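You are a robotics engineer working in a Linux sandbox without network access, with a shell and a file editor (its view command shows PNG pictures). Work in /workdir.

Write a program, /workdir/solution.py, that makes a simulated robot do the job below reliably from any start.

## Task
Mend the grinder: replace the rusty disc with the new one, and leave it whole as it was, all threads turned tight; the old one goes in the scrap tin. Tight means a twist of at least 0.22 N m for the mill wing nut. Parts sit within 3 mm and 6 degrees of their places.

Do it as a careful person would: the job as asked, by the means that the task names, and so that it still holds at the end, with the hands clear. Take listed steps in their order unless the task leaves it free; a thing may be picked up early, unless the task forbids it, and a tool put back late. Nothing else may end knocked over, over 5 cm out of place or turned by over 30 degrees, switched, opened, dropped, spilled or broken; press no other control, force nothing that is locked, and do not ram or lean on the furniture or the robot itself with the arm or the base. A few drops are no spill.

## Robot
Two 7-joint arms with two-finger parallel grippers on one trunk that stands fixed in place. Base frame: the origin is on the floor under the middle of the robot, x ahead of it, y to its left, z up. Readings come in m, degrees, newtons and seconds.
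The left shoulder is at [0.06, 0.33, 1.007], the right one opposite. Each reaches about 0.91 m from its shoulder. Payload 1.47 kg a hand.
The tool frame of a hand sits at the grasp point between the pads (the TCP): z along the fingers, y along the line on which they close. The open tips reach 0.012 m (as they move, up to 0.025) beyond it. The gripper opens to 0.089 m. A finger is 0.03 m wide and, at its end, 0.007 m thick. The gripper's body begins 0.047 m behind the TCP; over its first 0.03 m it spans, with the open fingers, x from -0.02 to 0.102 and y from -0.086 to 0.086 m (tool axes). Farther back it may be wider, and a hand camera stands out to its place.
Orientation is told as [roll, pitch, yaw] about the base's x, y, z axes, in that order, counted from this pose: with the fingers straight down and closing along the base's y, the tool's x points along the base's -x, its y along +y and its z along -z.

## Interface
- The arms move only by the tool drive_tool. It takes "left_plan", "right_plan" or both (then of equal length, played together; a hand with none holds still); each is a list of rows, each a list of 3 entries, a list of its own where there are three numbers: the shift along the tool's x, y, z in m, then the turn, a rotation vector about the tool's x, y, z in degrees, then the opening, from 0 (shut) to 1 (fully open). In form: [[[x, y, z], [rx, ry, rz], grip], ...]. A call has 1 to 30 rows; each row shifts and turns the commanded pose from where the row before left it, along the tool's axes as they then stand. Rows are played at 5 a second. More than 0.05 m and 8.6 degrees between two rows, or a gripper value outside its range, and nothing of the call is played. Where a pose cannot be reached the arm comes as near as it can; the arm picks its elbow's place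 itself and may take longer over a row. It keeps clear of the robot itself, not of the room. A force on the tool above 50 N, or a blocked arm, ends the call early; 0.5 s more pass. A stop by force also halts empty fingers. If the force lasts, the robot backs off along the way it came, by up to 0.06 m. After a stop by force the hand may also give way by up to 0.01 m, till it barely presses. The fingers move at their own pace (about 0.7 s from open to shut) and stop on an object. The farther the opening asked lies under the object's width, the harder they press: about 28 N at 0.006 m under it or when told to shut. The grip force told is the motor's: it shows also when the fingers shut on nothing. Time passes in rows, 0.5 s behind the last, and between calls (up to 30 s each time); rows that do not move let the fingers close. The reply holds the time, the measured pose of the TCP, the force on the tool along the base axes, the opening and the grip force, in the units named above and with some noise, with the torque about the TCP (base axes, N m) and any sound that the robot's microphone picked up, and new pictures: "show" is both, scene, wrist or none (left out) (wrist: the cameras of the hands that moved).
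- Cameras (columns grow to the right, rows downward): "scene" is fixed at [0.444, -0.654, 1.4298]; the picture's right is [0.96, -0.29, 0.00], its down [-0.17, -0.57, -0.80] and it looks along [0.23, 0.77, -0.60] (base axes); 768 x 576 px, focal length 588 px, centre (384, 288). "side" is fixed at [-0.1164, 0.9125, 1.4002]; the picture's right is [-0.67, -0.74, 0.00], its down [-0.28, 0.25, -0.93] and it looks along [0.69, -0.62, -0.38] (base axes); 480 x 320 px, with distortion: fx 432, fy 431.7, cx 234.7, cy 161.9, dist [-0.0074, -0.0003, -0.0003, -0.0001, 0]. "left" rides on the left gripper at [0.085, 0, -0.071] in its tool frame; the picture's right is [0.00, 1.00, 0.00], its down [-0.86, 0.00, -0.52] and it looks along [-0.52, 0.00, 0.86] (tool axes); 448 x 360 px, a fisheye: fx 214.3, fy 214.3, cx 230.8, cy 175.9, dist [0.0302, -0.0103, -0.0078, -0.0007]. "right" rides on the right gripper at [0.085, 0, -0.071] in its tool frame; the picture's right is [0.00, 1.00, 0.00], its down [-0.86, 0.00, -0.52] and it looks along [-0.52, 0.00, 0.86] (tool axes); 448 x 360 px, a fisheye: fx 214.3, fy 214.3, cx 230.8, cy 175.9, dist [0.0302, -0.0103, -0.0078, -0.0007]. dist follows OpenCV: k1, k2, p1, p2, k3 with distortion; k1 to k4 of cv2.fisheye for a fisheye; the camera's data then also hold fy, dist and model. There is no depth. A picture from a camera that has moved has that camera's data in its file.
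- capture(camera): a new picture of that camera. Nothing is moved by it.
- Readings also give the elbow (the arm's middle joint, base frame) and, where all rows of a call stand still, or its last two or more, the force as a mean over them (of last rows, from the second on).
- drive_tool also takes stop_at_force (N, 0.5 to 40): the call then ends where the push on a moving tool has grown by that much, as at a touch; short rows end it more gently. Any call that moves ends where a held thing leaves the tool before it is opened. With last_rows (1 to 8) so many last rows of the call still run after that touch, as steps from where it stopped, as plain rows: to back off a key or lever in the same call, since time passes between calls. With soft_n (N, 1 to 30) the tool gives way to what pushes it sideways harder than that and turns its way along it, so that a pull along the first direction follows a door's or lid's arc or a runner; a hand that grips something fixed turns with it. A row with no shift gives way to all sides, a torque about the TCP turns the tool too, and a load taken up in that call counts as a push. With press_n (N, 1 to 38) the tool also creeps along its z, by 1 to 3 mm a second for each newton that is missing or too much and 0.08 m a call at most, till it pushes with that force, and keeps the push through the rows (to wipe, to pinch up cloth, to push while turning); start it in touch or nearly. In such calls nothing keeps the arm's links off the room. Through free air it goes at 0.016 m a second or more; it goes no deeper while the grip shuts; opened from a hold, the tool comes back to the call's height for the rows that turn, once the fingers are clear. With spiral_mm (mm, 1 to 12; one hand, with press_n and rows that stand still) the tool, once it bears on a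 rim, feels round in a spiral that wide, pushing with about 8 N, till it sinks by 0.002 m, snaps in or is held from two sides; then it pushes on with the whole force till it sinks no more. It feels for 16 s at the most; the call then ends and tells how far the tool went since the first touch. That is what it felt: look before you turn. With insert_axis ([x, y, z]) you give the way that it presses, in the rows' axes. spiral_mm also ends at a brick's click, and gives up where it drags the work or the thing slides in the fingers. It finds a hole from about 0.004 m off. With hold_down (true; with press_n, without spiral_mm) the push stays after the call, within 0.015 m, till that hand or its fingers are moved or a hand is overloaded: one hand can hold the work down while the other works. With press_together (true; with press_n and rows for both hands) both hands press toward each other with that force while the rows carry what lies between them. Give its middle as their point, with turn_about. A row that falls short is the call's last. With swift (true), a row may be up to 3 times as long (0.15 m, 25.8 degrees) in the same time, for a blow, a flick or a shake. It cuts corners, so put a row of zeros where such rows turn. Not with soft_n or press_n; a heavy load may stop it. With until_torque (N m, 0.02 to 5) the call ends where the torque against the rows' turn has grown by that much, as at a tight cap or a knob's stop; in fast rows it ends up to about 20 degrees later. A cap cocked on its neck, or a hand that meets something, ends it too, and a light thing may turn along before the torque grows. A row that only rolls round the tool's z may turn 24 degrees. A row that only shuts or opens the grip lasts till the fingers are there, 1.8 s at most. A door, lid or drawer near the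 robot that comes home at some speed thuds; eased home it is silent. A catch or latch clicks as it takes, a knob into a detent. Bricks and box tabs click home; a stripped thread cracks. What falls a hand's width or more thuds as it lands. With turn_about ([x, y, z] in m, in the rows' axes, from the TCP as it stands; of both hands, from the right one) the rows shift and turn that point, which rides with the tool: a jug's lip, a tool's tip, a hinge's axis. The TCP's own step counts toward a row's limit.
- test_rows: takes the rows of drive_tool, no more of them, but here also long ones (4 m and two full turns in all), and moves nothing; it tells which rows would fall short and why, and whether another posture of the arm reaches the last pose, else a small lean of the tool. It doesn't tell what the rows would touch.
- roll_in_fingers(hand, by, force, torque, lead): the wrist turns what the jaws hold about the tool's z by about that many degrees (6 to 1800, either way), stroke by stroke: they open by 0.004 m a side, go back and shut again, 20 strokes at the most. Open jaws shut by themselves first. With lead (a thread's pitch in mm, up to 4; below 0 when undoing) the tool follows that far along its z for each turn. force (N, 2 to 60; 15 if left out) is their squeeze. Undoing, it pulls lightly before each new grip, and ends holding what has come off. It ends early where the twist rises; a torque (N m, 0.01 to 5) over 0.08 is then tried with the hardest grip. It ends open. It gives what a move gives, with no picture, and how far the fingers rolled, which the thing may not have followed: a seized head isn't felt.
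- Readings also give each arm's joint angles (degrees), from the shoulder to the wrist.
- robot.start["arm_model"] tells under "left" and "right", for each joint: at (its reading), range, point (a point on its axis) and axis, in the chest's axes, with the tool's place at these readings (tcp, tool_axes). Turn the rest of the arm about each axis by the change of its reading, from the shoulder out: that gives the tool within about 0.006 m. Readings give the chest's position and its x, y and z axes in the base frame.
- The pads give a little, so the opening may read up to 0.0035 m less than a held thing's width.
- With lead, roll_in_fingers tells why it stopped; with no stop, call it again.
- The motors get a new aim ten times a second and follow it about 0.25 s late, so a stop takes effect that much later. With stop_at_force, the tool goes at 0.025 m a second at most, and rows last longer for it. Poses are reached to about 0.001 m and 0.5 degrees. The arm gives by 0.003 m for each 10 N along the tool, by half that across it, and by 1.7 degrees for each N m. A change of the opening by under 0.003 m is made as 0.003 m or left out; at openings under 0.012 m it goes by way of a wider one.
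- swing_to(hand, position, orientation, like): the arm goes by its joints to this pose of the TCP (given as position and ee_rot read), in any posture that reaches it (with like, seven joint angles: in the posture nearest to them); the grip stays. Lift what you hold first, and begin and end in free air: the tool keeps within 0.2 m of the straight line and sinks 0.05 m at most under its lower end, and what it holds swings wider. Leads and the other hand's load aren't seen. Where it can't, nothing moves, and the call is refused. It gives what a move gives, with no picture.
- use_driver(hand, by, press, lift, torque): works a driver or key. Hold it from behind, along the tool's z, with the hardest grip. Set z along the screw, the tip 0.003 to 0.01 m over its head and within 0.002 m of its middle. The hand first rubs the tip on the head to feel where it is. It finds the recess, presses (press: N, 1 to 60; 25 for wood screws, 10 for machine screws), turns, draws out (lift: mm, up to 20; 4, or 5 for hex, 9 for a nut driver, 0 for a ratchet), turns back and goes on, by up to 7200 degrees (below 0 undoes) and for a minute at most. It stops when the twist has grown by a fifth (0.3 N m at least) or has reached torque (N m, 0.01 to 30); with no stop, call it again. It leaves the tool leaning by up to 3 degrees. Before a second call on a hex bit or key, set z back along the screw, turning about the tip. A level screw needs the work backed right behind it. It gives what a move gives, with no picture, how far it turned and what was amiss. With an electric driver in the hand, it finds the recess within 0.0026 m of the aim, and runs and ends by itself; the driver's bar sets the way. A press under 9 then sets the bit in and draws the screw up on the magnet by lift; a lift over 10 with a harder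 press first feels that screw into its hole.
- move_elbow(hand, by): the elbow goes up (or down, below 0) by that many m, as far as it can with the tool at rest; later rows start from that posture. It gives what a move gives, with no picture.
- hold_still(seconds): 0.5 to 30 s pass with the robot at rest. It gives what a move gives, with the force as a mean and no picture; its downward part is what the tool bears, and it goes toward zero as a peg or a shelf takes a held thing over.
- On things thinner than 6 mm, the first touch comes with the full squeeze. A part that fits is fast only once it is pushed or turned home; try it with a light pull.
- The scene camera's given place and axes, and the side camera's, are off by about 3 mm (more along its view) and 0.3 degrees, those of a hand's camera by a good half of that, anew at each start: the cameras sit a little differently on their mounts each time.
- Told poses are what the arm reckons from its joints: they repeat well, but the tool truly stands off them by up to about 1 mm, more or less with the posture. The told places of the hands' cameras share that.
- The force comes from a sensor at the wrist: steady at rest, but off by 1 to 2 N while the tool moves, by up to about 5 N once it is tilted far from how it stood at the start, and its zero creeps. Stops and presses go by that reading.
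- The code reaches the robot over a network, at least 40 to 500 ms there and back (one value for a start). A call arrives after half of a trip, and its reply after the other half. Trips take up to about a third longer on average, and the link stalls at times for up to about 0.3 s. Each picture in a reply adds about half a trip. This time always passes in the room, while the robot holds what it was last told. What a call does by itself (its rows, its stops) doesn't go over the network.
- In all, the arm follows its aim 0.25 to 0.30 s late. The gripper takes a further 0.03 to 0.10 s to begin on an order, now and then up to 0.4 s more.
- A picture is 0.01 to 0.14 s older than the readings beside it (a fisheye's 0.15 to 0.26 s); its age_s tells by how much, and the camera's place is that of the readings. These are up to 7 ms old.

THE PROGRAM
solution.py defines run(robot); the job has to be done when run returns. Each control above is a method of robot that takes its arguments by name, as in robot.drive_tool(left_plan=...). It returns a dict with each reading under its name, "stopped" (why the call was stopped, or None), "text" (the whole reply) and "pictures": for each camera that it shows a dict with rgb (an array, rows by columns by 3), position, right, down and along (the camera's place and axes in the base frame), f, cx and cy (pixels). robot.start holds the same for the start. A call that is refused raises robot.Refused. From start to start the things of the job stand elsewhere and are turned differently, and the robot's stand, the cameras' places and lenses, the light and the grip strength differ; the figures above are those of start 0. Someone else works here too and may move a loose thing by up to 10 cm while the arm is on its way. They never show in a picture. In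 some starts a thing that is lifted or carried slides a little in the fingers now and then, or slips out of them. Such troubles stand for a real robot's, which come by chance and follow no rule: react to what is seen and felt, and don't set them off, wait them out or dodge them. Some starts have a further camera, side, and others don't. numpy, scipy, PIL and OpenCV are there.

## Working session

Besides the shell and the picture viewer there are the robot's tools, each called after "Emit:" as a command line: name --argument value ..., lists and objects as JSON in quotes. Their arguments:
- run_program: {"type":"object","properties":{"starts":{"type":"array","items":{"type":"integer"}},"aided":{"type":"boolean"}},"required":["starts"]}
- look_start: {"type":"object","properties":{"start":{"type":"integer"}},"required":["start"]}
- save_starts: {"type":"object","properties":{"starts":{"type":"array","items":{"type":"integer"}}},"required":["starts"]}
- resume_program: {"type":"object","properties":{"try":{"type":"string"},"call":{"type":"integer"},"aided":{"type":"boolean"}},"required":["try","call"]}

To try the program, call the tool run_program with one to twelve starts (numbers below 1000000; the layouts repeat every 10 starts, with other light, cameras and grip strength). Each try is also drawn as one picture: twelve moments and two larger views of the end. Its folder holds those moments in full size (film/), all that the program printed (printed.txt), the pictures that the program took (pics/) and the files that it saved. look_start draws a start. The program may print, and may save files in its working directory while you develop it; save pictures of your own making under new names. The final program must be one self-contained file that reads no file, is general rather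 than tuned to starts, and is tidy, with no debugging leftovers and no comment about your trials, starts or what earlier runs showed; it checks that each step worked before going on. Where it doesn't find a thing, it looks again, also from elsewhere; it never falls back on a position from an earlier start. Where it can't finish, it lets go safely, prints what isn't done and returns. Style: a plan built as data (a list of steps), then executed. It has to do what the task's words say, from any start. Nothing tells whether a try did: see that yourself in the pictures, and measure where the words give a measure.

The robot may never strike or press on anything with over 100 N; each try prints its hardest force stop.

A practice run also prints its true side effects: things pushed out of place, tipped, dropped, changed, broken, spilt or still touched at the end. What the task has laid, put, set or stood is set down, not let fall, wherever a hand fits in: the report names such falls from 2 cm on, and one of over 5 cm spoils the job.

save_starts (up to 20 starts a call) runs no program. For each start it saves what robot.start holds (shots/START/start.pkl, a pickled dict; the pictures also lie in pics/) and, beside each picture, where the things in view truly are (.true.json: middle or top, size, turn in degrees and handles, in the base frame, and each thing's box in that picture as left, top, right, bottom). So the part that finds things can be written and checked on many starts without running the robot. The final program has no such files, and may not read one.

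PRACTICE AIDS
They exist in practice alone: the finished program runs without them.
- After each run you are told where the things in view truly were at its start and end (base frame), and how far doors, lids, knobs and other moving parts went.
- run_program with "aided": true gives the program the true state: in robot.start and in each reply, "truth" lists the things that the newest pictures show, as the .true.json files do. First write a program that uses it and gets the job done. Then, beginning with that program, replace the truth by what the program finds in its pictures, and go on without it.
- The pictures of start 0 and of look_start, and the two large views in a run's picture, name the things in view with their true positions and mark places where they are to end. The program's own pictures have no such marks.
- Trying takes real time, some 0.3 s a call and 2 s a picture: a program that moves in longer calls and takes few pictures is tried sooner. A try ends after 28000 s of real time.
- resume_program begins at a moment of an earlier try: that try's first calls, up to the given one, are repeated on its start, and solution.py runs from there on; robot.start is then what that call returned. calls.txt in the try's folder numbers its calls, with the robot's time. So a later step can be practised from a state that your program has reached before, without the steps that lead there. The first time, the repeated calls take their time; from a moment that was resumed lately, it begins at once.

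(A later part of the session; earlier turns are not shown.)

```bash
cd /workdir/dev; sed -n 1,470p src/e.py
```

```text
# ---------------------------------------------------------------- the job

SPARE_OPENING = 0.018


class Grip:
    """A way to take a part: by the point z on its axis, at one of these yaws from the part's."""

    def __init__(self, yaws, z, width, leans=range(-28, 29, 7)):
        self.yaws, self.z, self.width, self.leans = np.array(yaws), z, width, leans
        self.hand = hand_shape(width + SPARE_OPENING, whole=True)

    def point(self, shape, pose):
        return pose.put(self.z * UP)


class SideGrip(Grip):
    """The same for a fallen part. The finger tips go down to the board, and stand ahead of that point by so much."""

    def __init__(self, yaws, z, width, ahead=0.0):
        super().__init__(yaws, z, width, leans=())
        self.ahead = ahead

    def point(self, shape, pose):
        p = pose.put(self.z * UP) + self.ahead * np.cross(pose.R[:, 0], UP)
        return np.r_[p[:2], shape.bounds(pose)[0][2] + tip_length(self.width) + 0.5 * MM]


def side_grips(z, width, height):
    """Across its axis with its top toward the camera and its foot standing out of the jaws; or by its two ends."""
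    return [SideGrip(yaws, z, width, 0.006) for yaws in ((90,), (75, 105))] + [SideGrip((0, 180), height / 2, height)]


# The best grip comes first.
GRIPS = {NUT: [Grip((0, 180), 0.027, 0.0168), Grip((90, 270), 0.028, 0.037)],            # by its hub; by its wing tips
         YOKE: [Grip((0, 180), 0.026, 0.024), Grip(range(0, 360, 15), 0.035, 0.0215)],   # by its bar; by its boss
         CUP: [Grip(range(0, 360, 15), 0.027, 0.026)],
         DISC: [Grip(range(30, 360, 60), 0.037, 0.028)]}
SIDE_GRIPS = {NUT: side_grips(0.016, 0.0364, 0.0216), YOKE: side_grips(0.019, 0.0215, 0.034),
              CUP: side_grips(0.014, 0.026, 0.016)}
BY_HUB = GRIPS[NUT][0]


@dataclass(eq=False)
class Part:
    name: str
    shape: Shape
    material: str
    seat: Pose       # its place in the grinder
    entry: float     # how far above its seat it first meets the shaft or the studs
    symmetry: float  # the turn after which it looks the same
    mounted: bool = True
    rise: float = 0.0  # how high it stands over its seat, when mounted
    pose: Pose = None  # where it was last seen, when not
    spot: Pose = None  # a place on the board that is kept free for it
    lost: bool = False

    @property
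    def fallen(self):
        return not self.mounted and self.pose is not None and self.pose.tilt > 45

    @property
    def grips(self):
        return GRIPS[self.shape][:1] if self.mounted else (SIDE_GRIPS if self.fallen else GRIPS)[self.shape]


@dataclass
class Grasp:
    stance: np.ndarray
    grip: Grip
    yaw: float   # the tool's, counted from the part's
    room: float  # round the hand


def make_parts():
    def seat(z, x=0):
        return Pose((x * MM, 0, z * MM))

    parts = [
        Part("first wing nut", NUT, "steel", seat(126, -STUD_X), 0.016, 180),
        Part("second wing nut", NUT, "steel", seat(126, STUD_X), 0.016, 180),
        Part("yoke", YOKE, "red", seat(118), 0.024, 180),
        Part("thrust cup", CUP, "brass", seat(100), 0.006, 15),
        Part("rusty disc", DISC, "rust", seat(79), 0.027, 60),
        Part("new disc", DISC, "steel", seat(79), 0.027, 60, mounted=False),
    ]
    return {part.name: part for part in parts}


LOOKOUTS = [stance((0.56, y, 1.03), 170, (25, 0)) for y in (0.16, 0.38, -0.02)]
GOOD_FIT = 0.55      # share of edge points met, from which a thing counts as seen
SURE_FIT = 0.72
SAFE_HEIGHT = 0.195  # of the TCP over the board: a held part clears the grinder
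LOW_HEIGHT = 0.085   # the same, for everything else on the board
HOVER = 0.032        # over a grasp, for a close look
PAST_WINGS = 0.05    # the opening at which the jaws turn round a wing nut
MAX_LEAN = 15
STEEP = 68           # the lean at which a part that was taken on its side stands well enough to fall upright
MIN_ROOM, AMPLE_ROOM = 2 * MM, 20 * MM
SEATED = 4 * MM
PITCH = 1.25 * MM
THREAD = 8 * MM      # how far a nut runs from its first thread to its seat
SNUG, TIGHT = 0.14, 0.34  # N m; the latter has a margin over the 0.22 asked for
BOARD_THICKNESS = 0.01
TIN_SIZE, TIN_FLOOR, TIN_RIM = np.array([0.15, 0.13]), 0.004, 0.022


class Job:
    def __init__(self, robot):
        self.arms = self.left, self.right = Arm(robot, "left"), Arm(robot, "right")
        self.parts = make_parts()
        self.grinder = self.home = self.board = self.tin = None
        self.blocked = []  # points where something unknown was felt

    # ------------------------------------------------------------ what is where

    @property
    def level(self):
        return self.grinder.p[2]

    def place_of(self, part):
        return (self.grinder * part.seat).moved(part.rise * UP) if part.mounted else part.pose

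    def assembly(self):
        return [(BODY, Pose())] + [(p.shape, p.seat.moved(p.rise * UP)) for p in self.parts.values() if p.mounted]

    def solids(self, but=None, view=None):
        """Everything known as [(shape, pose)], apart from one thing; a held part only for a view of it."""
        loads = [arm.load for arm in self.arms]
        solids = [] if but is BODY else [(BODY, self.grinder)]
        solids += [(p.shape, self.place_of(p)) for p in self.parts.values()
                   if p is not but and p not in loads and not p.lost and self.place_of(p)]
        if view:
            solids += [(arm.load.shape, arm.tool * arm.held) for arm in self.arms if arm.load and arm.load is not but]
        return solids

    def obstacles(self, but):
        """Points on everything but this part."""
        solids = self.solids(but) + [(TIN, self.tin)] * (self.tin is not None)
        return np.vstack([pose.put(shape.points) for shape, pose in solids] + self.blocked)

    def on_board(self, p):
        """How far inside the board's edge a point is."""
        return cv2.pointPolygonTest(self.board, (float(p[0]), float(p[1])), True)

    def in_tin(self, p, margin=0.0):
        return self.tin is not None and np.all(np.abs(self.tin.inverse().put(p)[:2]) < TIN_SIZE / 2 - margin)

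    def on_top(self, p):
        """Whether a point is as high as the grinder's plate or yoke."""
        return p[2] > self.level + 0.06

    def perches(self):
        """Places on top of the grinder where a small part may come to lie."""
        mounted = [part.shape for part in self.parts.values() if part.mounted]
        on_yoke = [(x, 0, 126) for x in (-50, -25, 25, 50) if YOKE in mounted]
        return self.grinder.put(MM * np.array([*circle(30, 86 if DISC in mounted else 79, n=8), *on_yoke]))

    def floors(self, p):
        """The levels at which a thing may lie here."""
        if self.on_top(p):
            return [p[2]]
        if self.in_tin(p):
            return [self.level + TIN_FLOOR]
        return [self.level] + [self.level - BOARD_THICKNESS] * (self.on_board(p) < 0.01)

    def other(self, arm):
        return self.right if arm is self.left else self.left

    # ------------------------------------------------------------ seeing

    def spot_grinder(self, view):
        """Find the whole grinder by its red yoke; how large it looks tells how far it is."""
        eye = view.camera.p
        for patch, length, _ in view.patches("red", eye[2] - 0.25, bridge=25)[:3]:
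            tops = [eye + (patch.p - eye) * shown / length for shown in np.arange(0.11, 0.172, 0.004)]
            poses = [Pose(top - 0.124 * UP, yaw=patch.yaw + angle) for top in tops for angle in (-2, 2, 178, 182)]
            pose = view.match(BODY, poses, grid(0.016, 0.0025))
            pose, share = fit([view], self.assembly(), pose, ANY_HEIGHT, reaches=(5, 4, 3, 2, 2))
            if share > GOOD_FIT:
                self.grinder = pose
                return True
        return False

    def sight_grinder(self, view, radius=0.006):
        others = self.solids(BODY, view)
        pose = view.match(BODY, turned(self.grinder, np.arange(-radius, radius * 1.01, 0.006) * 500),
                          grid(radius, max(0.0015, radius / 40)), others)
        pose, share = fit_one(view, BODY, pose, LEVEL, [(s, pose * at) for s, at in self.assembly()[1:]] + others)
        seen = share > GOOD_FIT and view.in_sight(pose.put(BODY.points), []).mean() > 0.3
        if seen:
            self.grinder = pose
        return seen

    def sight_mounted(self, view, part):
        """Look for a part on its shaft or studs; notes how high it stands, and how a nut's wings are turned."""
        others, seat = self.solids(part, view), self.grinder * part.seat
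        poses = turned(seat, range(0, 180, 6)) if part.shape is NUT else [seat]
        pose = view.match(part.shape, poses, np.outer(np.arange(-MM, part.entry + 2 * MM, MM), UP), others)
        pose, share = fit_one(view, part.shape, pose, (0.3, 0.3, 3, 0, 0, 0 if part.shape is CUP else 5), others)
        if part.shape is CUP:  # its edges are faint against rust, but nothing else has its tint
            share = max(share, view.tinted(CUP, pose, part.material)[0])
        if share < (SURE_FIT if part.lost and part.shape is NUT else GOOD_FIT):
            return False
        if part.shape is NUT:
            part.seat = Pose(part.seat.p, yaw=pose.yaw - self.grinder.yaw)
        rise = pose.p[2] - seat.p[2]
        part.mounted, part.lost, part.rise = True, False, rise if rise > SEATED else 0.0
        return True

    def fit_loose(self, view, part, seed, others):
        """The best fit of a part that rests near the seed, upright or on its side: its score and its pose."""
        found = [(0.0, seed)]
        for z, (shape, rest) in product(self.floors(seed.p), RESTS[part.shape]):
            angles = np.arange(0, 360, 10) if rest.tilt else np.arange(0, part.symmetry, 6)
            if shape is YOKE:
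                angles = np.add.outer((0, 180) if rest.tilt else 0, range(-6, 7, 3)).ravel()
            poses = [Pose((*seed.p[:2], z), yaw=seed.yaw + angle) * rest for angle in angles]
            pose = view.match(shape, poses, grid(0.015, 0.0015), others)
            pose, share = fit_one(view, shape, pose, LEVEL if view.mount.any() else NEAR_LEVEL, others)
            points = pose.put(shape.points)
            apart = min(other.gap(at.inverse().put([points.mean(0)])) for other, at in others) > 2 * MM
            if apart and view.in_sight(points, others).mean() > 0.6:
                on, around = view.tinted(shape, pose, part.material)  # a piece of some larger thing may fit as well
                doubt = max(0.6 - on, 0) if self.on_top(pose.p) else around * (1 if part.lost else 0.5)
                score = share - doubt - 0.04 * bool(rest.tilt)
                found.append((score, Pose((*pose.p[:2], z + rest.p[2]), pose.R)))
        return max(found, key=itemgetter(0))

    def sight_loose(self, view, part):
        """Look for a part off the grinder, first where it was, then wherever its tint shows."""
        others = self.solids(part, view)
        size = np.ptp(part.shape.points, axis=0)
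        thin, bridge = {DISC: (6, 3), YOKE: (3, 25), CUP: (3, 3), NUT: (2, 5)}[part.shape]
        patches = view.patches(part.material, self.level + size[2] / 2, others, thin, bridge)
        seeds = [seed for seed, length, _ in patches if 0.35 < length / size[0] < 1.6 and self.on_board(seed.p) > -0.15]
        if part.pose:
            low, high = part.shape.bounds(part.pose)
            last = Pose((*(low + high)[:2] / 2, self.level if part.lost else low[2]), yaw=part.pose.yaw)
            seeds = [last] + sorted(seeds[:10], key=lambda seed: norm(seed.p - last.p))
        score, pose = GOOD_FIT, None
        for seed in seeds[:8]:
            if score < SURE_FIT:
                score, pose = max((score, pose), self.fit_loose(view, part, seed, others), key=itemgetter(0))
        if pose:
            part.pose, part.mounted, part.lost = pose, False, False
        return pose is not None

    def sight_perched(self, views, part):
        """Look for a part on top of the grinder. There is much there that looks like it, so all views have to agree."""
        others, found = self.solids(part), [(0.0, None)]
        for view, p in product(views, self.perches()):
            score, pose = self.fit_loose(view, part, Pose(p), others)
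            if score > GOOD_FIT:
                shape = min(RESTS[part.shape], key=lambda rest: abs(rest[1].tilt - pose.tilt))[0]
                found.append(fit(views, [(shape, Pose())], pose, LEVEL, others)[::-1])
        share, pose = max(found, key=itemgetter(0))
        if share > GOOD_FIT:
            part.pose, part.lost = pose, False
        return share > GOOD_FIT

    def sight_part(self, view, part):
        """Look for a part where it is thought to be; a lost one may have fallen onto its seat, if that is open."""
        covered = any(p.mounted and p.shape is not NUT and p.seat.p[2] >= part.seat.p[2] for p in self.parts.values())
        if part.mounted or (part.lost and not covered):
            if self.sight_grinder(view) and self.sight_mounted(view, part):
                return True
        return not part.mounted and self.sight_loose(view, part)

    def sight_tin(self, view):
        others = self.solids(view=view)
        for patch, length, _ in view.patches("blue", self.level + TIN_RIM, bridge=15)[:2]:
            seeds = turned(Pose((*patch.p[:2], self.level), yaw=patch.yaw), (-4, 0, 4, 86, 90, 94))
            pose = view.match(TIN, seeds + [self.tin] * (self.tin is not None), grid(0.04, 0.003), others)
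            pose, share = fit_one(view, TIN, pose, NEAR_LEVEL, others)
            if length > 0.08 and share > 0.8 and view.in_sight(pose.put(TIN.points), others).mean() > 0.35:
                self.tin = Pose((*pose.p[:2], self.level), pose.R)
                return True
        return False

    def sight_held(self, arm, view):
        """Measure how the part lies in the jaws.

        On a small part a slide down the fingers looks like a shift across them; if large, it is taken for a slide.
        """
        shape, axes, before = arm.load.shape, view.tool.R, view.tool * arm.held
        poses = turned(before, {NUT: range(-24, 25, 6), YOKE: (-3, 0, 3)}.get(shape, [0]))
        turns = {CUP: (0.3, 0, 0), NUT: (0.3, 1, 8), YOKE: (0.3, 1, 2), DISC: (0.3, 1, 0.3)}[shape]

        def measure(across, down):
            shifts = np.meshgrid(across * np.linspace(-1, 1, 9), np.linspace(-4, 4, 11), down * np.linspace(0, 2, 5))
            pose = view.match(shape, poses, np.stack(shifts, -1).reshape(-1, 3) * MM @ axes.T)
            return fit_one(view, shape, pose, (across, 1.5, down, *turns), axes=axes)

        small = shape in (CUP, NUT)
        pose, share = measure(3, 0.1 if small else 3)
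        if small and (share < 0.7 or abs((pose.p - before.p) @ axes[:, 0]) > 1.8 * MM):
            slid, slid_share = measure(0.3, 3)
            if slid_share > share - 0.05:
                pose, share = slid, slid_share
        if share > GOOD_FIT:
            arm.held = view.tool.inverse() * pose
        return share > GOOD_FIT

    def search(self, arm, name, sight, last_place=None):
        """Look from one place after another till sight(view) finds the thing."""
        spots = [s * (1, arm.side, 1, arm.side, 1, 1) for s in LOOKOUTS]
        if last_place:
            over = np.r_[last_place.p[:2], self.level + SAFE_HEIGHT]
            spots = [arm.drawn_in(stance(over, arm.easy_yaw(over) + d)) for d in (0, 100, -100)] + spots
        for spot in spots:
            self.travel(arm, spot)
            if sight(arm.look()):
                return
        raise Setback(f"the {name} is nowhere to be seen")

    def look_round(self):
        """Three views of the grinder, from all round."""
        arm, views = self.left, []
        over = self.grinder.p + (SAFE_HEIGHT + 0.005) * UP
        for yaw in arm.easy_yaw(over) + np.array([-100, 0, 100]):
            self.travel(arm, arm.drawn_in(stance(over, yaw)))
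            views.append(arm.look())
        return views

    def find_grinder(self):
        """Look for the grinder afresh. Where someone else has put it, that is its place from now on."""
        before = self.grinder
        self.search(self.left, "grinder", lambda view: self.sight_grinder(view, 0.11), before)
        if self.home is not None and norm(self.grinder.p - before.p) > 0.02:
            self.home = self.home + self.grinder.p - before.p

    def find_part(self, part):
        place = self.place_of(part)
        if part.mounted:
            self.find_grinder()
        part.pose, part.mounted, part.lost = place, False, True
        arm = self.left if place.p[1] > -0.05 else self.right
        try:
            self.search(arm, part.name, lambda view: self.sight_part(view, part), place)
        except Setback:
            if norm(place.p[:2] - self.grinder.p[:2]) > 0.3:
                raise
            if not (part.shape in (NUT, CUP) and self.sight_perched(self.look_round(), part)):
                self.make_room(part)
                self.search(arm, part.name, lambda view: self.sight_part(view, part), place)

    # ------------------------------------------------------------ moving about

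    def rest(self, arm):
        home = stance((0.38, 0.38 * arm.side, 1.06), np.clip(arm.aim[3], *(150 * np.array([-1, 1]) + 180 * arm.side)))
        if norm(arm.aim[:3] - home[:3]) > 0.02:
            self.travel(arm, home)

    def travel(self, arm, goal):
        """Go up, across and down, no higher than what stands on the way calls for. Steep leans change aloft."""
        if goal[0] > 0.45:
            self.rest(self.other(arm))
        start = arm.aim
        if self.grinder is None or (norm(goal[:2] - start[:2]) < 0.01 and norm(goal[3:] - start[3:]) < 10):
            return arm.go(goal)
        near = norm(along(start[:2], goal[:2], 0.01) - self.grinder.p[:2]).min() < 0.23
        z = self.level + (SAFE_HEIGHT if near or max(norm(start[4:]), norm(goal[4:])) > 45 else LOW_HEIGHT)

        def way_up(s):
            high = arm.drawn_in(raised(s, z - s[2])) if s[2] < z else s
            return [high, arm.drawn_in(stance(high[:3], high[3]))] if norm(s[4:]) > 45 else [high]

        arm.go(*way_up(start), *way_up(goal)[::-1], goal)

    def clearance(self, hand, s, points):
        """The room round the hand on its way down to this stance, and from whatever stands beyond the board."""
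        tool = pose_of(s)
        corners = np.maximum(tool.put(np.vstack(hand.hulls[-4:-1]))[:, :2], (self.grinder.p[0], -np.inf))
        near = np.vstack([points[norm(points[:, :2] - s[:2]) < 0.16 + 0.003 * norm(s[4:])], s[:3] - UP])
        lowered = np.vstack([near - drop * UP for drop in (0, 0.03, 0.06, 0.09, 0.12)])
        return min(hand.gap(tool.inverse().put(lowered)), 0.07 + min(map(self.on_board, corners)), AMPLE_ROOM)

    def grasp_for(self, arm, part, planned=None):
        """The best grasp of a part: with room round the hand, little lean, an easy wrist and little change of plan."""
        pose, points = self.place_of(part), self.obstacles(part)
        points = points[points[:, 2] > part.shape.bounds(pose)[0][2] + 3 * MM]  # not what it lies on
        easy, options = arm.easy_yaw(pose.p), []
        for grip in part.grips:
            p, yaws = grip.point(part.shape, pose), easy + wrap(pose.yaw + grip.yaws - easy)
            for yaw in yaws[np.abs(yaws - easy) < 160]:
                forward = turn([0, 0, yaw])[:2, 0]
                outward = forward * np.sign(forward @ arm.outward(p))
                least = norm(arm.leaned(stance(p, yaw), outward)[4:])
                for lean in [least] + [k for k in grip.leans if not part.mounted]:
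                    s = stance(p + corner_dip(lean) * UP, yaw, lean * outward)
                    effort = abs(lean) + abs(yaw - easy) / 60 + 20 * part.grips.index(grip)
                    effort += norm(s[3:] - planned.stance[3:]) / 3 if planned else 0
                    if lean == least or arm.spare_reach(s) > 0:
                        options.append((effort, Grasp(s, grip, yaw - pose.yaw, AMPLE_ROOM)))
        best, least_cost = None, np.inf
        for effort, grasp in sorted(options, key=lambda option: option[0]):
            if effort < least_cost:
                if not part.mounted:
                    grasp.room = self.clearance(grasp.grip.hand, grasp.stance, points)
                cost = effort + (AMPLE_ROOM - grasp.room) / MM + 100 * (grasp.room < MIN_ROOM)
                if cost < least_cost:
                    best, least_cost = grasp, cost
        return best

    def cramped(self, grasp):
        """Whether the grinder has to give way for this grasp."""
        return grasp.room < MIN_ROOM and not self.on_top(grasp.stance)

    def landing(self, arm, part):
        """How a part is set down with the tool at yaw 0: its pose, and the holds [(hand, tool)] that need room there.

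        A fallen part is tipped toward upright if the hold allows it: onto its side, and from there onto its foot.
        """
        best = (SIDE_GRIPS if part.fallen and arm.load is part else GRIPS)[part.shape][0]

        def best_hold(pose):
            return best.hand, pose_of(stance(best.point(part.shape, pose), pose.yaw + best.yaws[0]))

        if arm.load is not part:
            rest = Pose(yaw=-best.yaws[0])
            return rest, [best_hold(rest)]
        if part.fallen:
            tipping = STEEP if part.pose.tilt < 105 else min(STEEP, part.pose.tilt - 85)
            lean = -tipping if abs(arm.held.R[1, 0]) > 0.7 else 0
            rest = part.shape.resting(pose_of(stance((0, 0, 0), 0, (lean, 0))).R @ arm.held.R)
        else:
            rest = Pose(yaw=-stance_of(arm.held.inverse(), 0)[3])
        holds = [(hand_shape(arm.width + SPARE_OPENING, whole=True), rest * arm.held.inverse())]
        return rest, holds + [best_hold(rest)] * (rest.tilt > 45)

    def free_spot(self, arm, part, wish):
        """A pose on bare board for a part, as near to the wish as there is room, and the tool's yaw there."""
        kept = [p.spot.put(p.shape.points) for p in self.parts.values() if p.spot and p is not part]
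        seats = [(self.grinder * p.seat).put(p.shape.points) for p in self.parts.values()]
        points = np.vstack([self.obstacles(part), *seats, *kept])
        nearest, (rest, holds) = cKDTree(points[:, :2]), self.landing(arm, part)
        places = [p for p in self.grinder.p + grid(0.6, 0.01) if self.on_board(p) > 0.025 and not self.in_tin(p)
                  and arm.spare_reach(stance(p + LOW_HEIGHT * UP, 0)) > 0]
        for gap, edge, room in ((0.015 if part.shape is DISC else 0.036, 0.008, 0.015), (0.012, -0.01, 0.015),
                                (0.006, -0.025, 0.006)):
            for p in sorted(places, key=lambda p: norm(p[:2] - wish[:2])):
                easy = arm.easy_yaw(p)
                for yaw in easy + np.array([0, 30, -30, 60, -60, 90, -90]):
                    spot = Pose(p, yaw=yaw)
                    outline = (spot * rest).put(part.shape.points)[:, :2]
                    if nearest.query(outline)[0].min() > gap and min(map(self.on_board, outline)) > edge:
                        stances = [(hand, stance_of(spot * tool, yaw)) for hand, tool in holds]
                        if all(abs(s[3] - easy) < 155 and arm.spare_reach(s) > 0
                               and self.clearance(hand, s, points) > room for hand, s in stances):
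                            return spot * rest, yaw
        raise Setback(f"there is no free place for the {part.name}")

    def carrying_to(self, arm, pose, near_yaw):
        """The stance that brings the held part to this pose, or to one that looks the same."""
        options = [stance_of(alike * arm.held.inverse(), near_yaw)
                   for alike in turned(pose, np.arange(0, 360, arm.load.symmetry))]
        return min(options, key=lambda s: abs(s[3] - near_yaw))

    # ------------------------------------------------------------ taking and leaving parts

    def reach_for(self, arm, part):
        """Look at the part from close by, then put the open jaws round it."""
        planned = self.grasp_for(arm, part)
        for _ in range(6):
            if self.cramped(planned):
                self.make_room(part)
                planned = self.grasp_for(arm, part)
                continue
            arm.opening = planned.grip.width + SPARE_OPENING
```

```bash
cd /workdir/dev; sed -n 470,902p src/e.py
```

```text
            arm.opening = planned.grip.width + SPARE_OPENING
            self.travel(arm, arm.drawn_in(raised(planned.stance, HOVER)))
            seen = self.sight_part(arm.look(), part)
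            if not seen:
                self.find_part(part)
            grasp = self.grasp_for(arm, part, planned)
            change = grasp.stance - planned.stance
            if (seen and not self.cramped(grasp) and grasp.grip is planned.grip
                    and norm(change[:2]) < 0.008 and norm(change[3:]) < 25):
                break
            planned = grasp
        else:
            raise Setback(f"the hand doesn't get at the {part.name}")
        arm.go(raised(grasp.stance, 0.025))
        if arm.feel(grasp.stance, 4) and arm.now[2] > grasp.stance[2] + 2.5 * MM:
            raise Setback(f"the fingers met something beside the {part.name}")
        return grasp

    def take(self, arm, part, grasp):
        """Shut the jaws on a part and lift it free."""
        if arm.opening:
            arm.jaws(0)
        if abs(arm.width - grasp.grip.width) > 0.003:
            raise Setback(f"the fingers missed the {part.name}")
        part.pose = self.place_of(part)
        held = arm.tool.inverse() * part.pose.moved(rotvec=(0, 0, arm.now[3] - grasp.yaw - part.pose.yaw))
        arm.load, arm.held = part, held.moved((0, -held.put(grasp.grip.z * UP)[1], 0))
        mounted, part.mounted = part.mounted, False
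        if arm.feel(raised(arm.aim, 0.005 + max(part.entry - part.rise, 0) * mounted), 10):
            part.mounted = mounted
            self.let_go(arm)
            raise Setback(f"the {part.name} doesn't come free")

    def pick(self, arm, part):
        """Get a part into the jaws, upright: a nut is run off its stud, and what has fallen over is stood up first."""
        for _ in range(6):
            if arm.load is not part:
                grasp = self.reach_for(arm, part)
                if part.mounted and part.shape is NUT and part.rise < THREAD + SEATED:
                    self.unscrew(part, grasp)
                self.take(arm, part, grasp)
            if not part.fallen:
                return
            self.set_down(arm, self.parking)
        raise Setback(f"the {part.name} doesn't stay upright")

    def let_go(self, arm):
        """Open the jaws and draw the hand back over the part."""
        if arm.load:
            arm.load.pose, arm.load = arm.tool * arm.held, None
        if not arm.opening:
            arm.jaws(arm.width + SPARE_OPENING)
        arm.go(arm.drawn_in(raised(arm.aim, HOVER)))

    def set_down(self, arm, wish):
        part = arm.load
        pose, yaw = self.free_spot(arm, part, wish)
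        part.spot = None
        self.travel(arm, raised(self.carrying_to(arm, pose, yaw), 0.025))
        if not part.fallen:
            self.sight_held(arm, arm.look())
        goal = self.carrying_to(arm, pose, arm.aim[3])
        arm.go(raised(goal, 0.022))
        if not arm.feel(raised(goal, -0.008), 2.5) or arm.now[2] > goal[2] + (0.018 if part.fallen else 0.007):
            self.blocked.append(pose.put(part.shape.points))
            raise Setback(f"the {part.name} didn't meet the board")
        self.let_go(arm)
        if not self.sight_loose(arm.look(), part):
            self.find_part(part)

    def bring_to(self, arm, part):
        """If the part lies too far for this arm, have the other one put it nearer."""
        other = self.other(arm)
        if arm.load is not part and (other.load is part or norm(self.grasp_for(arm, part).stance[4:]) > MAX_LEAN):
            self.pick(other, part)
            self.set_down(other, arm.shoulder)

    def insert(self, part, depth):
        """Put a part on its shaft or studs, till it rests this high over its seat."""
        arm, home = self.left, depth + min(part.entry - depth - 0.003, 0.006)
        if not arm.load:
            self.draw_near()
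        self.bring_to(arm, part)
        self.pick(arm, part)

        def over_seat(height):
            near_yaw = 180 if part.symmetry == 180 else self.grinder.yaw % 360 - 90
            return self.carrying_to(arm, (self.grinder * Pose(part.seat.p)).moved(height * UP), near_yaw)

        def rise():
            return (arm.tool * arm.held).p[2] - self.level - part.seat.p[2]

        for _ in range(3):
            if arm.spare_reach(over_seat(part.entry + 0.004)) < -0.005:
                self.set_down(arm, self.parking)
                raise Setback(f"the {part.name} couldn't be brought over its seat")
            self.travel(arm, arm.drawn_in(over_seat(part.entry + 0.012)))
            part.pose = arm.tool * arm.held
            view = arm.look()
            if not self.sight_held(arm, view):
                self.set_down(arm, self.parking)
                raise Setback(f"the {part.name} lay askew in the fingers")
            if not self.sight_grinder(view):
                self.find_grinder()
                continue
            arm.go(over_seat(part.entry + 0.004))
            arm.feel(over_seat(depth - 0.004), 3.5)
            if rise() > home:
                arm.play([arm.aim] * 3, press_n=6, spiral_mm=3)
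            if rise() < home:
                part.mounted, part.rise = True, depth
                return self.let_go(arm)
            arm.feel(raised(arm.aim, part.entry + 0.005 - rise()), 10)
        raise Setback(f"the {part.name} doesn't go on")

    def confirm_seated(self, part):
        if not self.sight_part(self.left.look(), part):
            self.find_part(part)
        if not part.mounted or part.rise:
            raise Setback(f"the {part.name} doesn't sit in its place")

    def slide_grinder(self, shift):
        """Take the whole grinder by its yoke, or else by its disc, and slide it over the board."""
        arm = self.left
        handles = [part for part in self.parts.values() if part.mounted and part.shape in (YOKE, DISC)]
        if not handles:
            raise Setback("the grinder has nothing on it to pull it by")
        start = self.reach_for(arm, handles[0]).stance
        arm.jaws(0)
        arm.feel(arm.drawn_in(start + np.r_[shift + 0.002 * unit(shift), 0, 0, 0, 0]), 25)
        self.grinder = self.grinder.moved(np.r_[arm.now[:2] - start[:2], 0])
        arm.play([arm.now])  # takes the strain off the arm
        self.let_go(arm)
        if not self.sight_grinder(arm.look()):
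            self.find_grinder()

    def make_room(self, part):
        """Slide the grinder away from a part that lies too close to it, or may lie hidden under it."""
        things = [(p.shape, p.pose) for p in self.parts.values() if not (p.mounted or p.lost)] + [(TIN, self.tin)]
        body = self.grinder.put(BODY.points)

        def gaps(shift):
            back = self.grinder.moved(shift).inverse()
            return np.array([BODY.gap((back * pose).put(shape.points)) for shape, pose in things])

        def distance(shift):
            to_body = norm((body + shift - part.pose.p)[:, :2])
            return to_body.min() + to_body.mean()

        least = np.minimum(gaps(0 * UP), 0.015) - MM
        for shift in sorted(grid(0.08, 0.01), key=distance, reverse=True):
            p = self.grinder.p + shift
            if (distance(shift) > distance(0) + 0.02 and norm(p - self.home) < 0.14 and p[0] < self.home[0] + 0.01
                    and self.on_board(p) > 0.06 and self.left.spare_reach(stance(p + 0.15 * UP, 0)) > 0
                    and all(np.all(gaps(k * shift) > least) for k in np.linspace(1, 0.1, 10))):
                return self.slide_grinder(shift[:2])
        raise Setback(f"the grinder can't be slid clear of the {part.name}")

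    def stroke(self, axis, yaw, angle, **options):
        """Turn a wing nut from this yaw on, following its thread. axis is the TCP's place, and is kept true."""
        arm = self.left
        start = stance(axis, yaw)
        if abs(arm.aim[3] - yaw) > 5:
            arm.jaws(PAST_WINGS)
            arm.go(start)
        if arm.opening:
            arm.jaws(0)
        if abs(arm.width - BY_HUB.width) > 0.004:
            raise Setback("the fingers lost the wing nut")
        stopped = arm.play(arm.line(raised(start, PITCH * angle / 360, angle), angle=22.5), **options)
        axis += np.r_[0.1 * MM * np.clip(arm.force[:2], -5, 5), PITCH * (arm.now[3] - yaw) / 360]
        return stopped

    def lifts_off(self):
        """Pull lightly on the held nut. Rubbing on its stud may end a pull too, so go on as long as it rises."""
        arm = self.left
        for _ in range(5):
            before = arm.now[2]
            if not arm.feel(raised(arm.aim, 0.004), 2, step=0.001):
                break
            if arm.now[2] < before + 0.6 * MM:
                return False
        return True

    def unscrew(self, nut, grasp):
        """Run a nut off its stud. One that fell onto its first thread is locked there till it has been turned on."""
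        arm, axis, yaw = self.left, grasp.stance[:3].copy(), grasp.stance[3]
        seated = self.level + nut.seat.p[2] + BY_HUB.z
        locked = nut.rise > THREAD / 2
        for count in range(26):
            low, high = arm.yaw_range
            axis[2] = min(axis[2], seated + THREAD + MM)
            if locked:
                self.stroke(axis, yaw + 180 * (yaw - 45 < low), -45, until_torque=SNUG)
                yaw = arm.now[3]
            yaw -= 180 * (yaw - 180 > low)
            guard = {"until_torque": SNUG} if count or nut.rise else {}
            locked = self.stroke(axis, yaw, min(180, high - yaw), **guard)
            yaw, nut.rise = arm.now[3], axis[2] - seated
            if nut.rise > 0.8 * THREAD and self.lifts_off():
                nut.rise = arm.now[2] - seated
                return
        raise Setback(f"the {nut.name} doesn't come off its thread")

    def tighten(self, axis):
        """Turn a snug nut on by small steps, feeling the twist at rest after each. Tells whether it came tight."""
        arm = self.left
        yaw = arm.aim[3] + 180 * (arm.aim[3] - arm.yaw_range[0] < 85)
        for _ in range(25):
            self.stroke(axis, yaw, -3)
            yaw = arm.aim[3]
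            if arm.twist > TIGHT and np.median([arm.twist, arm.twist_at_rest(), arm.twist_at_rest()]) > TIGHT:
                return True
        return False

    # ------------------------------------------------------------ the steps

    def survey(self):
        def sight(view):
            if self.spot_grinder(view):
                self.board = board_outline(view, self.grinder, self.solids())
            if self.board is not None:
                self.sight_loose(view, disc)
                self.sight_tin(view)
            return self.board is not None

        disc = self.parts["new disc"]
        self.search(self.left, "grinder", sight)
        if not disc.pose:
            self.search(self.left, disc.name, lambda view: self.sight_loose(view, disc))
        if not self.tin:
            self.search(self.right, "scrap tin", self.sight_tin)

    def measure(self):
        """Views from all round tell how the camera sits on the hand; a touch on the knob tells the height."""
        arm, views = self.left, self.look_round()
        if not all(self.sight_grinder(view, 0.012) for view in (views[0], views[2], views[1])):
            self.search(arm, "grinder", self.spot_grinder)
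            raise Setback("the grinder isn't where it was seen")
        self.grinder, share = fit(views, self.assembly(), self.grinder, ANY_HEIGHT, reaches=(8, 6, 4, 3, 2, 2),
                                  mount_play=MOUNT_PLAY)
        if share < GOOD_FIT:
            raise Setback("the views of the grinder don't agree")
        touch = arm.leaned(stance(self.grinder.p + (KNOB_TOP * MM + tip_length(0)) * UP, arm.aim[3]))
        arm.opening = 0
        arm.go(raised(touch, 0.02), raised(touch, 0.012))
        if not arm.feel(raised(touch, -0.009), 2, step=0.0015):
            raise Setback("the fingers didn't meet the grinder's knob")
        error = arm.now[2] - touch[2]
        arm.mount[2] -= error / MM
        self.grinder = self.grinder.moved(error * UP)
        self.home = self.grinder.p
        arm.go(raised(touch, 0.015))

    def draw_near(self):
        """Slide the grinder toward the arm as far as it takes to work on both nuts from straight above."""
        for _ in range(3):
            studs = self.grinder.put([(x * MM, 0, SAFE_HEIGHT + 0.005) for x in (-STUD_X, STUD_X)])
            spare, far = min(((self.left.spare_reach(stance(p, 0)), p) for p in studs), key=itemgetter(0))
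            if spare > -0.003:
                return
            self.slide_grinder((spare - 0.005) * self.left.outward(far))
        raise Setback("the grinder stays out of reach")

    @property
    def parking(self):
        return self.grinder.p + (-0.05, 0.2, 0)

    def keep_spots(self):
        """Share out the bare board, the large parts first."""
        if self.arm_for_tin() is self.right:
            disc = self.parts["rusty disc"]
            disc.spot = self.free_spot(self.left, disc, self.right.shoulder)[0]
        yoke = self.parts["yoke"]
        yoke.spot = self.free_spot(self.left, yoke, self.parking)[0]

    def take_off(self, name):
        part = self.parts[name]
        if part.mounted:
            self.draw_near()
        self.bring_to(self.left, part)
        self.pick(self.left, part)
        self.set_down(self.left, self.parking)

    def take_off_old_disc(self):
        arm, disc = self.left, self.parts["rusty disc"]
        if disc.mounted:
            self.pick(arm, disc)
        if self.arm_for_tin() is arm:
            self.scrap()
        else:
            self.pick(arm, disc)
            self.set_down(arm, self.right.shoulder)

    def put_on(self, name):
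        part = self.parts[name]
        if not part.mounted or part.rise:
            self.insert(part, 0)
        self.confirm_seated(part)

    def screw_on(self, name):
        arm, nut = self.left, self.parts[name]
        if not nut.mounted or nut.rise > THREAD + SEATED:
            self.insert(nut, THREAD)
        grasp = self.reach_for(arm, nut)
        if not nut.mounted:
            raise Setback(f"the {name} fell off its stud")
        axis, yaw = grasp.stance[:3].copy(), grasp.stance[3]
        for _ in range(22):
            low, high = arm.yaw_range
            yaw += 180 * (yaw + 180 < high)
            axis[2] = max(axis[2], self.level + nut.seat.p[2] + BY_HUB.z)
            if self.stroke(axis, yaw, -min(180, yaw - low), until_torque=SNUG) and self.tighten(axis):
                break
            yaw = arm.now[3]
        else:
            raise Setback(f"the {name} doesn't come tight")
        self.let_go(arm)
        self.confirm_seated(nut)

    def put_back(self):
        for _ in range(3):
            shift = (self.home - self.grinder.p)[:2]
            if norm(shift) < 0.015:
                return
            self.slide_grinder(shift)
        raise Setback("the grinder doesn't go back to its place")

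    def over_tin(self, arm):
        p = self.tin.p + (TIN_FLOOR + GRIPS[DISC][0].z) * UP
        return arm.leaned(stance(p - np.r_[0.005 * arm.outward(p), 0], arm.easy_yaw(p)))

    def arm_for_tin(self):
        left, right = (norm(self.over_tin(arm)[4:]) for arm in self.arms)
        return self.left if left <= max(10, right) else self.right

    def scrap(self):
        disc = self.parts["rusty disc"]
        if not (self.left.load or self.right.load) and self.in_tin(disc.pose.p, 0.04):
            return
        arm = self.arm_for_tin()
        self.bring_to(arm, disc)
        self.pick(arm, disc)
        for _ in range(4):
            planned = self.over_tin(arm)
            self.travel(arm, arm.drawn_in(raised(planned, 0.06)))
            view = arm.look()
            if not self.sight_tin(view):
                self.search(arm, "scrap tin", self.sight_tin, self.tin)
            elif norm(self.over_tin(arm)[:2] - planned[:2]) < 0.015:
                break
        else:
            raise Setback("the scrap tin doesn't keep its place")
        self.sight_held(arm, view)
        goal = self.over_tin(arm)
        goal[:2] += self.tin.p[:2] - 0.005 * arm.outward(goal) - (pose_of(goal) * arm.held).p[:2]
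        goal[2] += self.level + TIN_FLOOR - (pose_of(goal) * arm.held).put(DISC.points)[:, 2].min()
        arm.go(arm.drawn_in(raised(goal, 0.03)))
        if not arm.feel(raised(goal, -0.008), 2.5) or arm.now[2] > goal[2] + 0.008:
            raise Setback("the rusty disc didn't meet the tin's floor")
        self.let_go(arm)
        view = arm.look()
        self.sight_tin(view)
        if not self.sight_loose(view, disc):
            self.find_part(disc)
        if not self.in_tin(disc.pose.p, 0.04):
            raise Setback("the rusty disc doesn't lie in the tin")

    def stand_clear(self):
        for arm in self.arms:
            self.rest(arm)

    # ------------------------------------------------------------ after a setback

    def recover(self):
        """Empty jaws open and draw back, and a lost part is looked for; a part that is held stays held."""
        for arm in self.arms:
            if self.grinder and arm.aim[0] > 0.45 and not arm.load:
                self.let_go(arm)
        for part in self.parts.values():
            if part.lost:
                self.find_part(part)

    def give_up(self):
        """Set down what is held and take the hands clear, as far as that goes."""
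        for arm in self.arms:
            with suppress(Setback, arm.robot.Refused):
                if arm.load:
                    self.set_down(arm, arm.aim)
                elif arm.aim[0] > 0.45:
                    self.let_go(arm)
            with suppress(Setback, arm.robot.Refused):
                self.rest(arm)


PLAN = [
    ("find the grinder, the new disc and the scrap tin", Job.survey),
    ("measure the grinder", Job.measure),
    ("bring the grinder within reach", Job.draw_near),
    ("choose places for the parts", Job.keep_spots),
    ("take off the first wing nut", Job.take_off, "first wing nut"),
    ("take off the second wing nut", Job.take_off, "second wing nut"),
    ("take off the yoke", Job.take_off, "yoke"),
    ("take off the thrust cup", Job.take_off, "thrust cup"),
    ("take off the rusty disc", Job.take_off_old_disc),
    ("put on the new disc", Job.put_on, "new disc"),
    ("put on the thrust cup", Job.put_on, "thrust cup"),
    ("put on the yoke", Job.put_on, "yoke"),
    ("screw the first wing nut tight", Job.screw_on, "first wing nut"),
    ("screw the second wing nut tight", Job.screw_on, "second wing nut"),
    ("put the rusty disc in the scrap tin", Job.scrap),
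    ("slide the grinder back to its place", Job.put_back),
    ("take the hands clear", Job.stand_clear),
]
ATTEMPTS = 5


def run(robot):
    job = Job(robot)
    for index, (words, step, *arguments) in enumerate(PLAN):
        for attempt in range(ATTEMPTS):
            try:
                if attempt:
                    job.recover()
                step(job, *arguments)
                break
            except (Setback, robot.Refused) as setback:
                print(f"{words}: {setback}")
        else:
            job.give_up()
            print("Not done: " + "; ".join(entry[0] for entry in PLAN[index:]))
            return
    print("The grinder is mended and the rusty disc lies in the scrap tin.")
```

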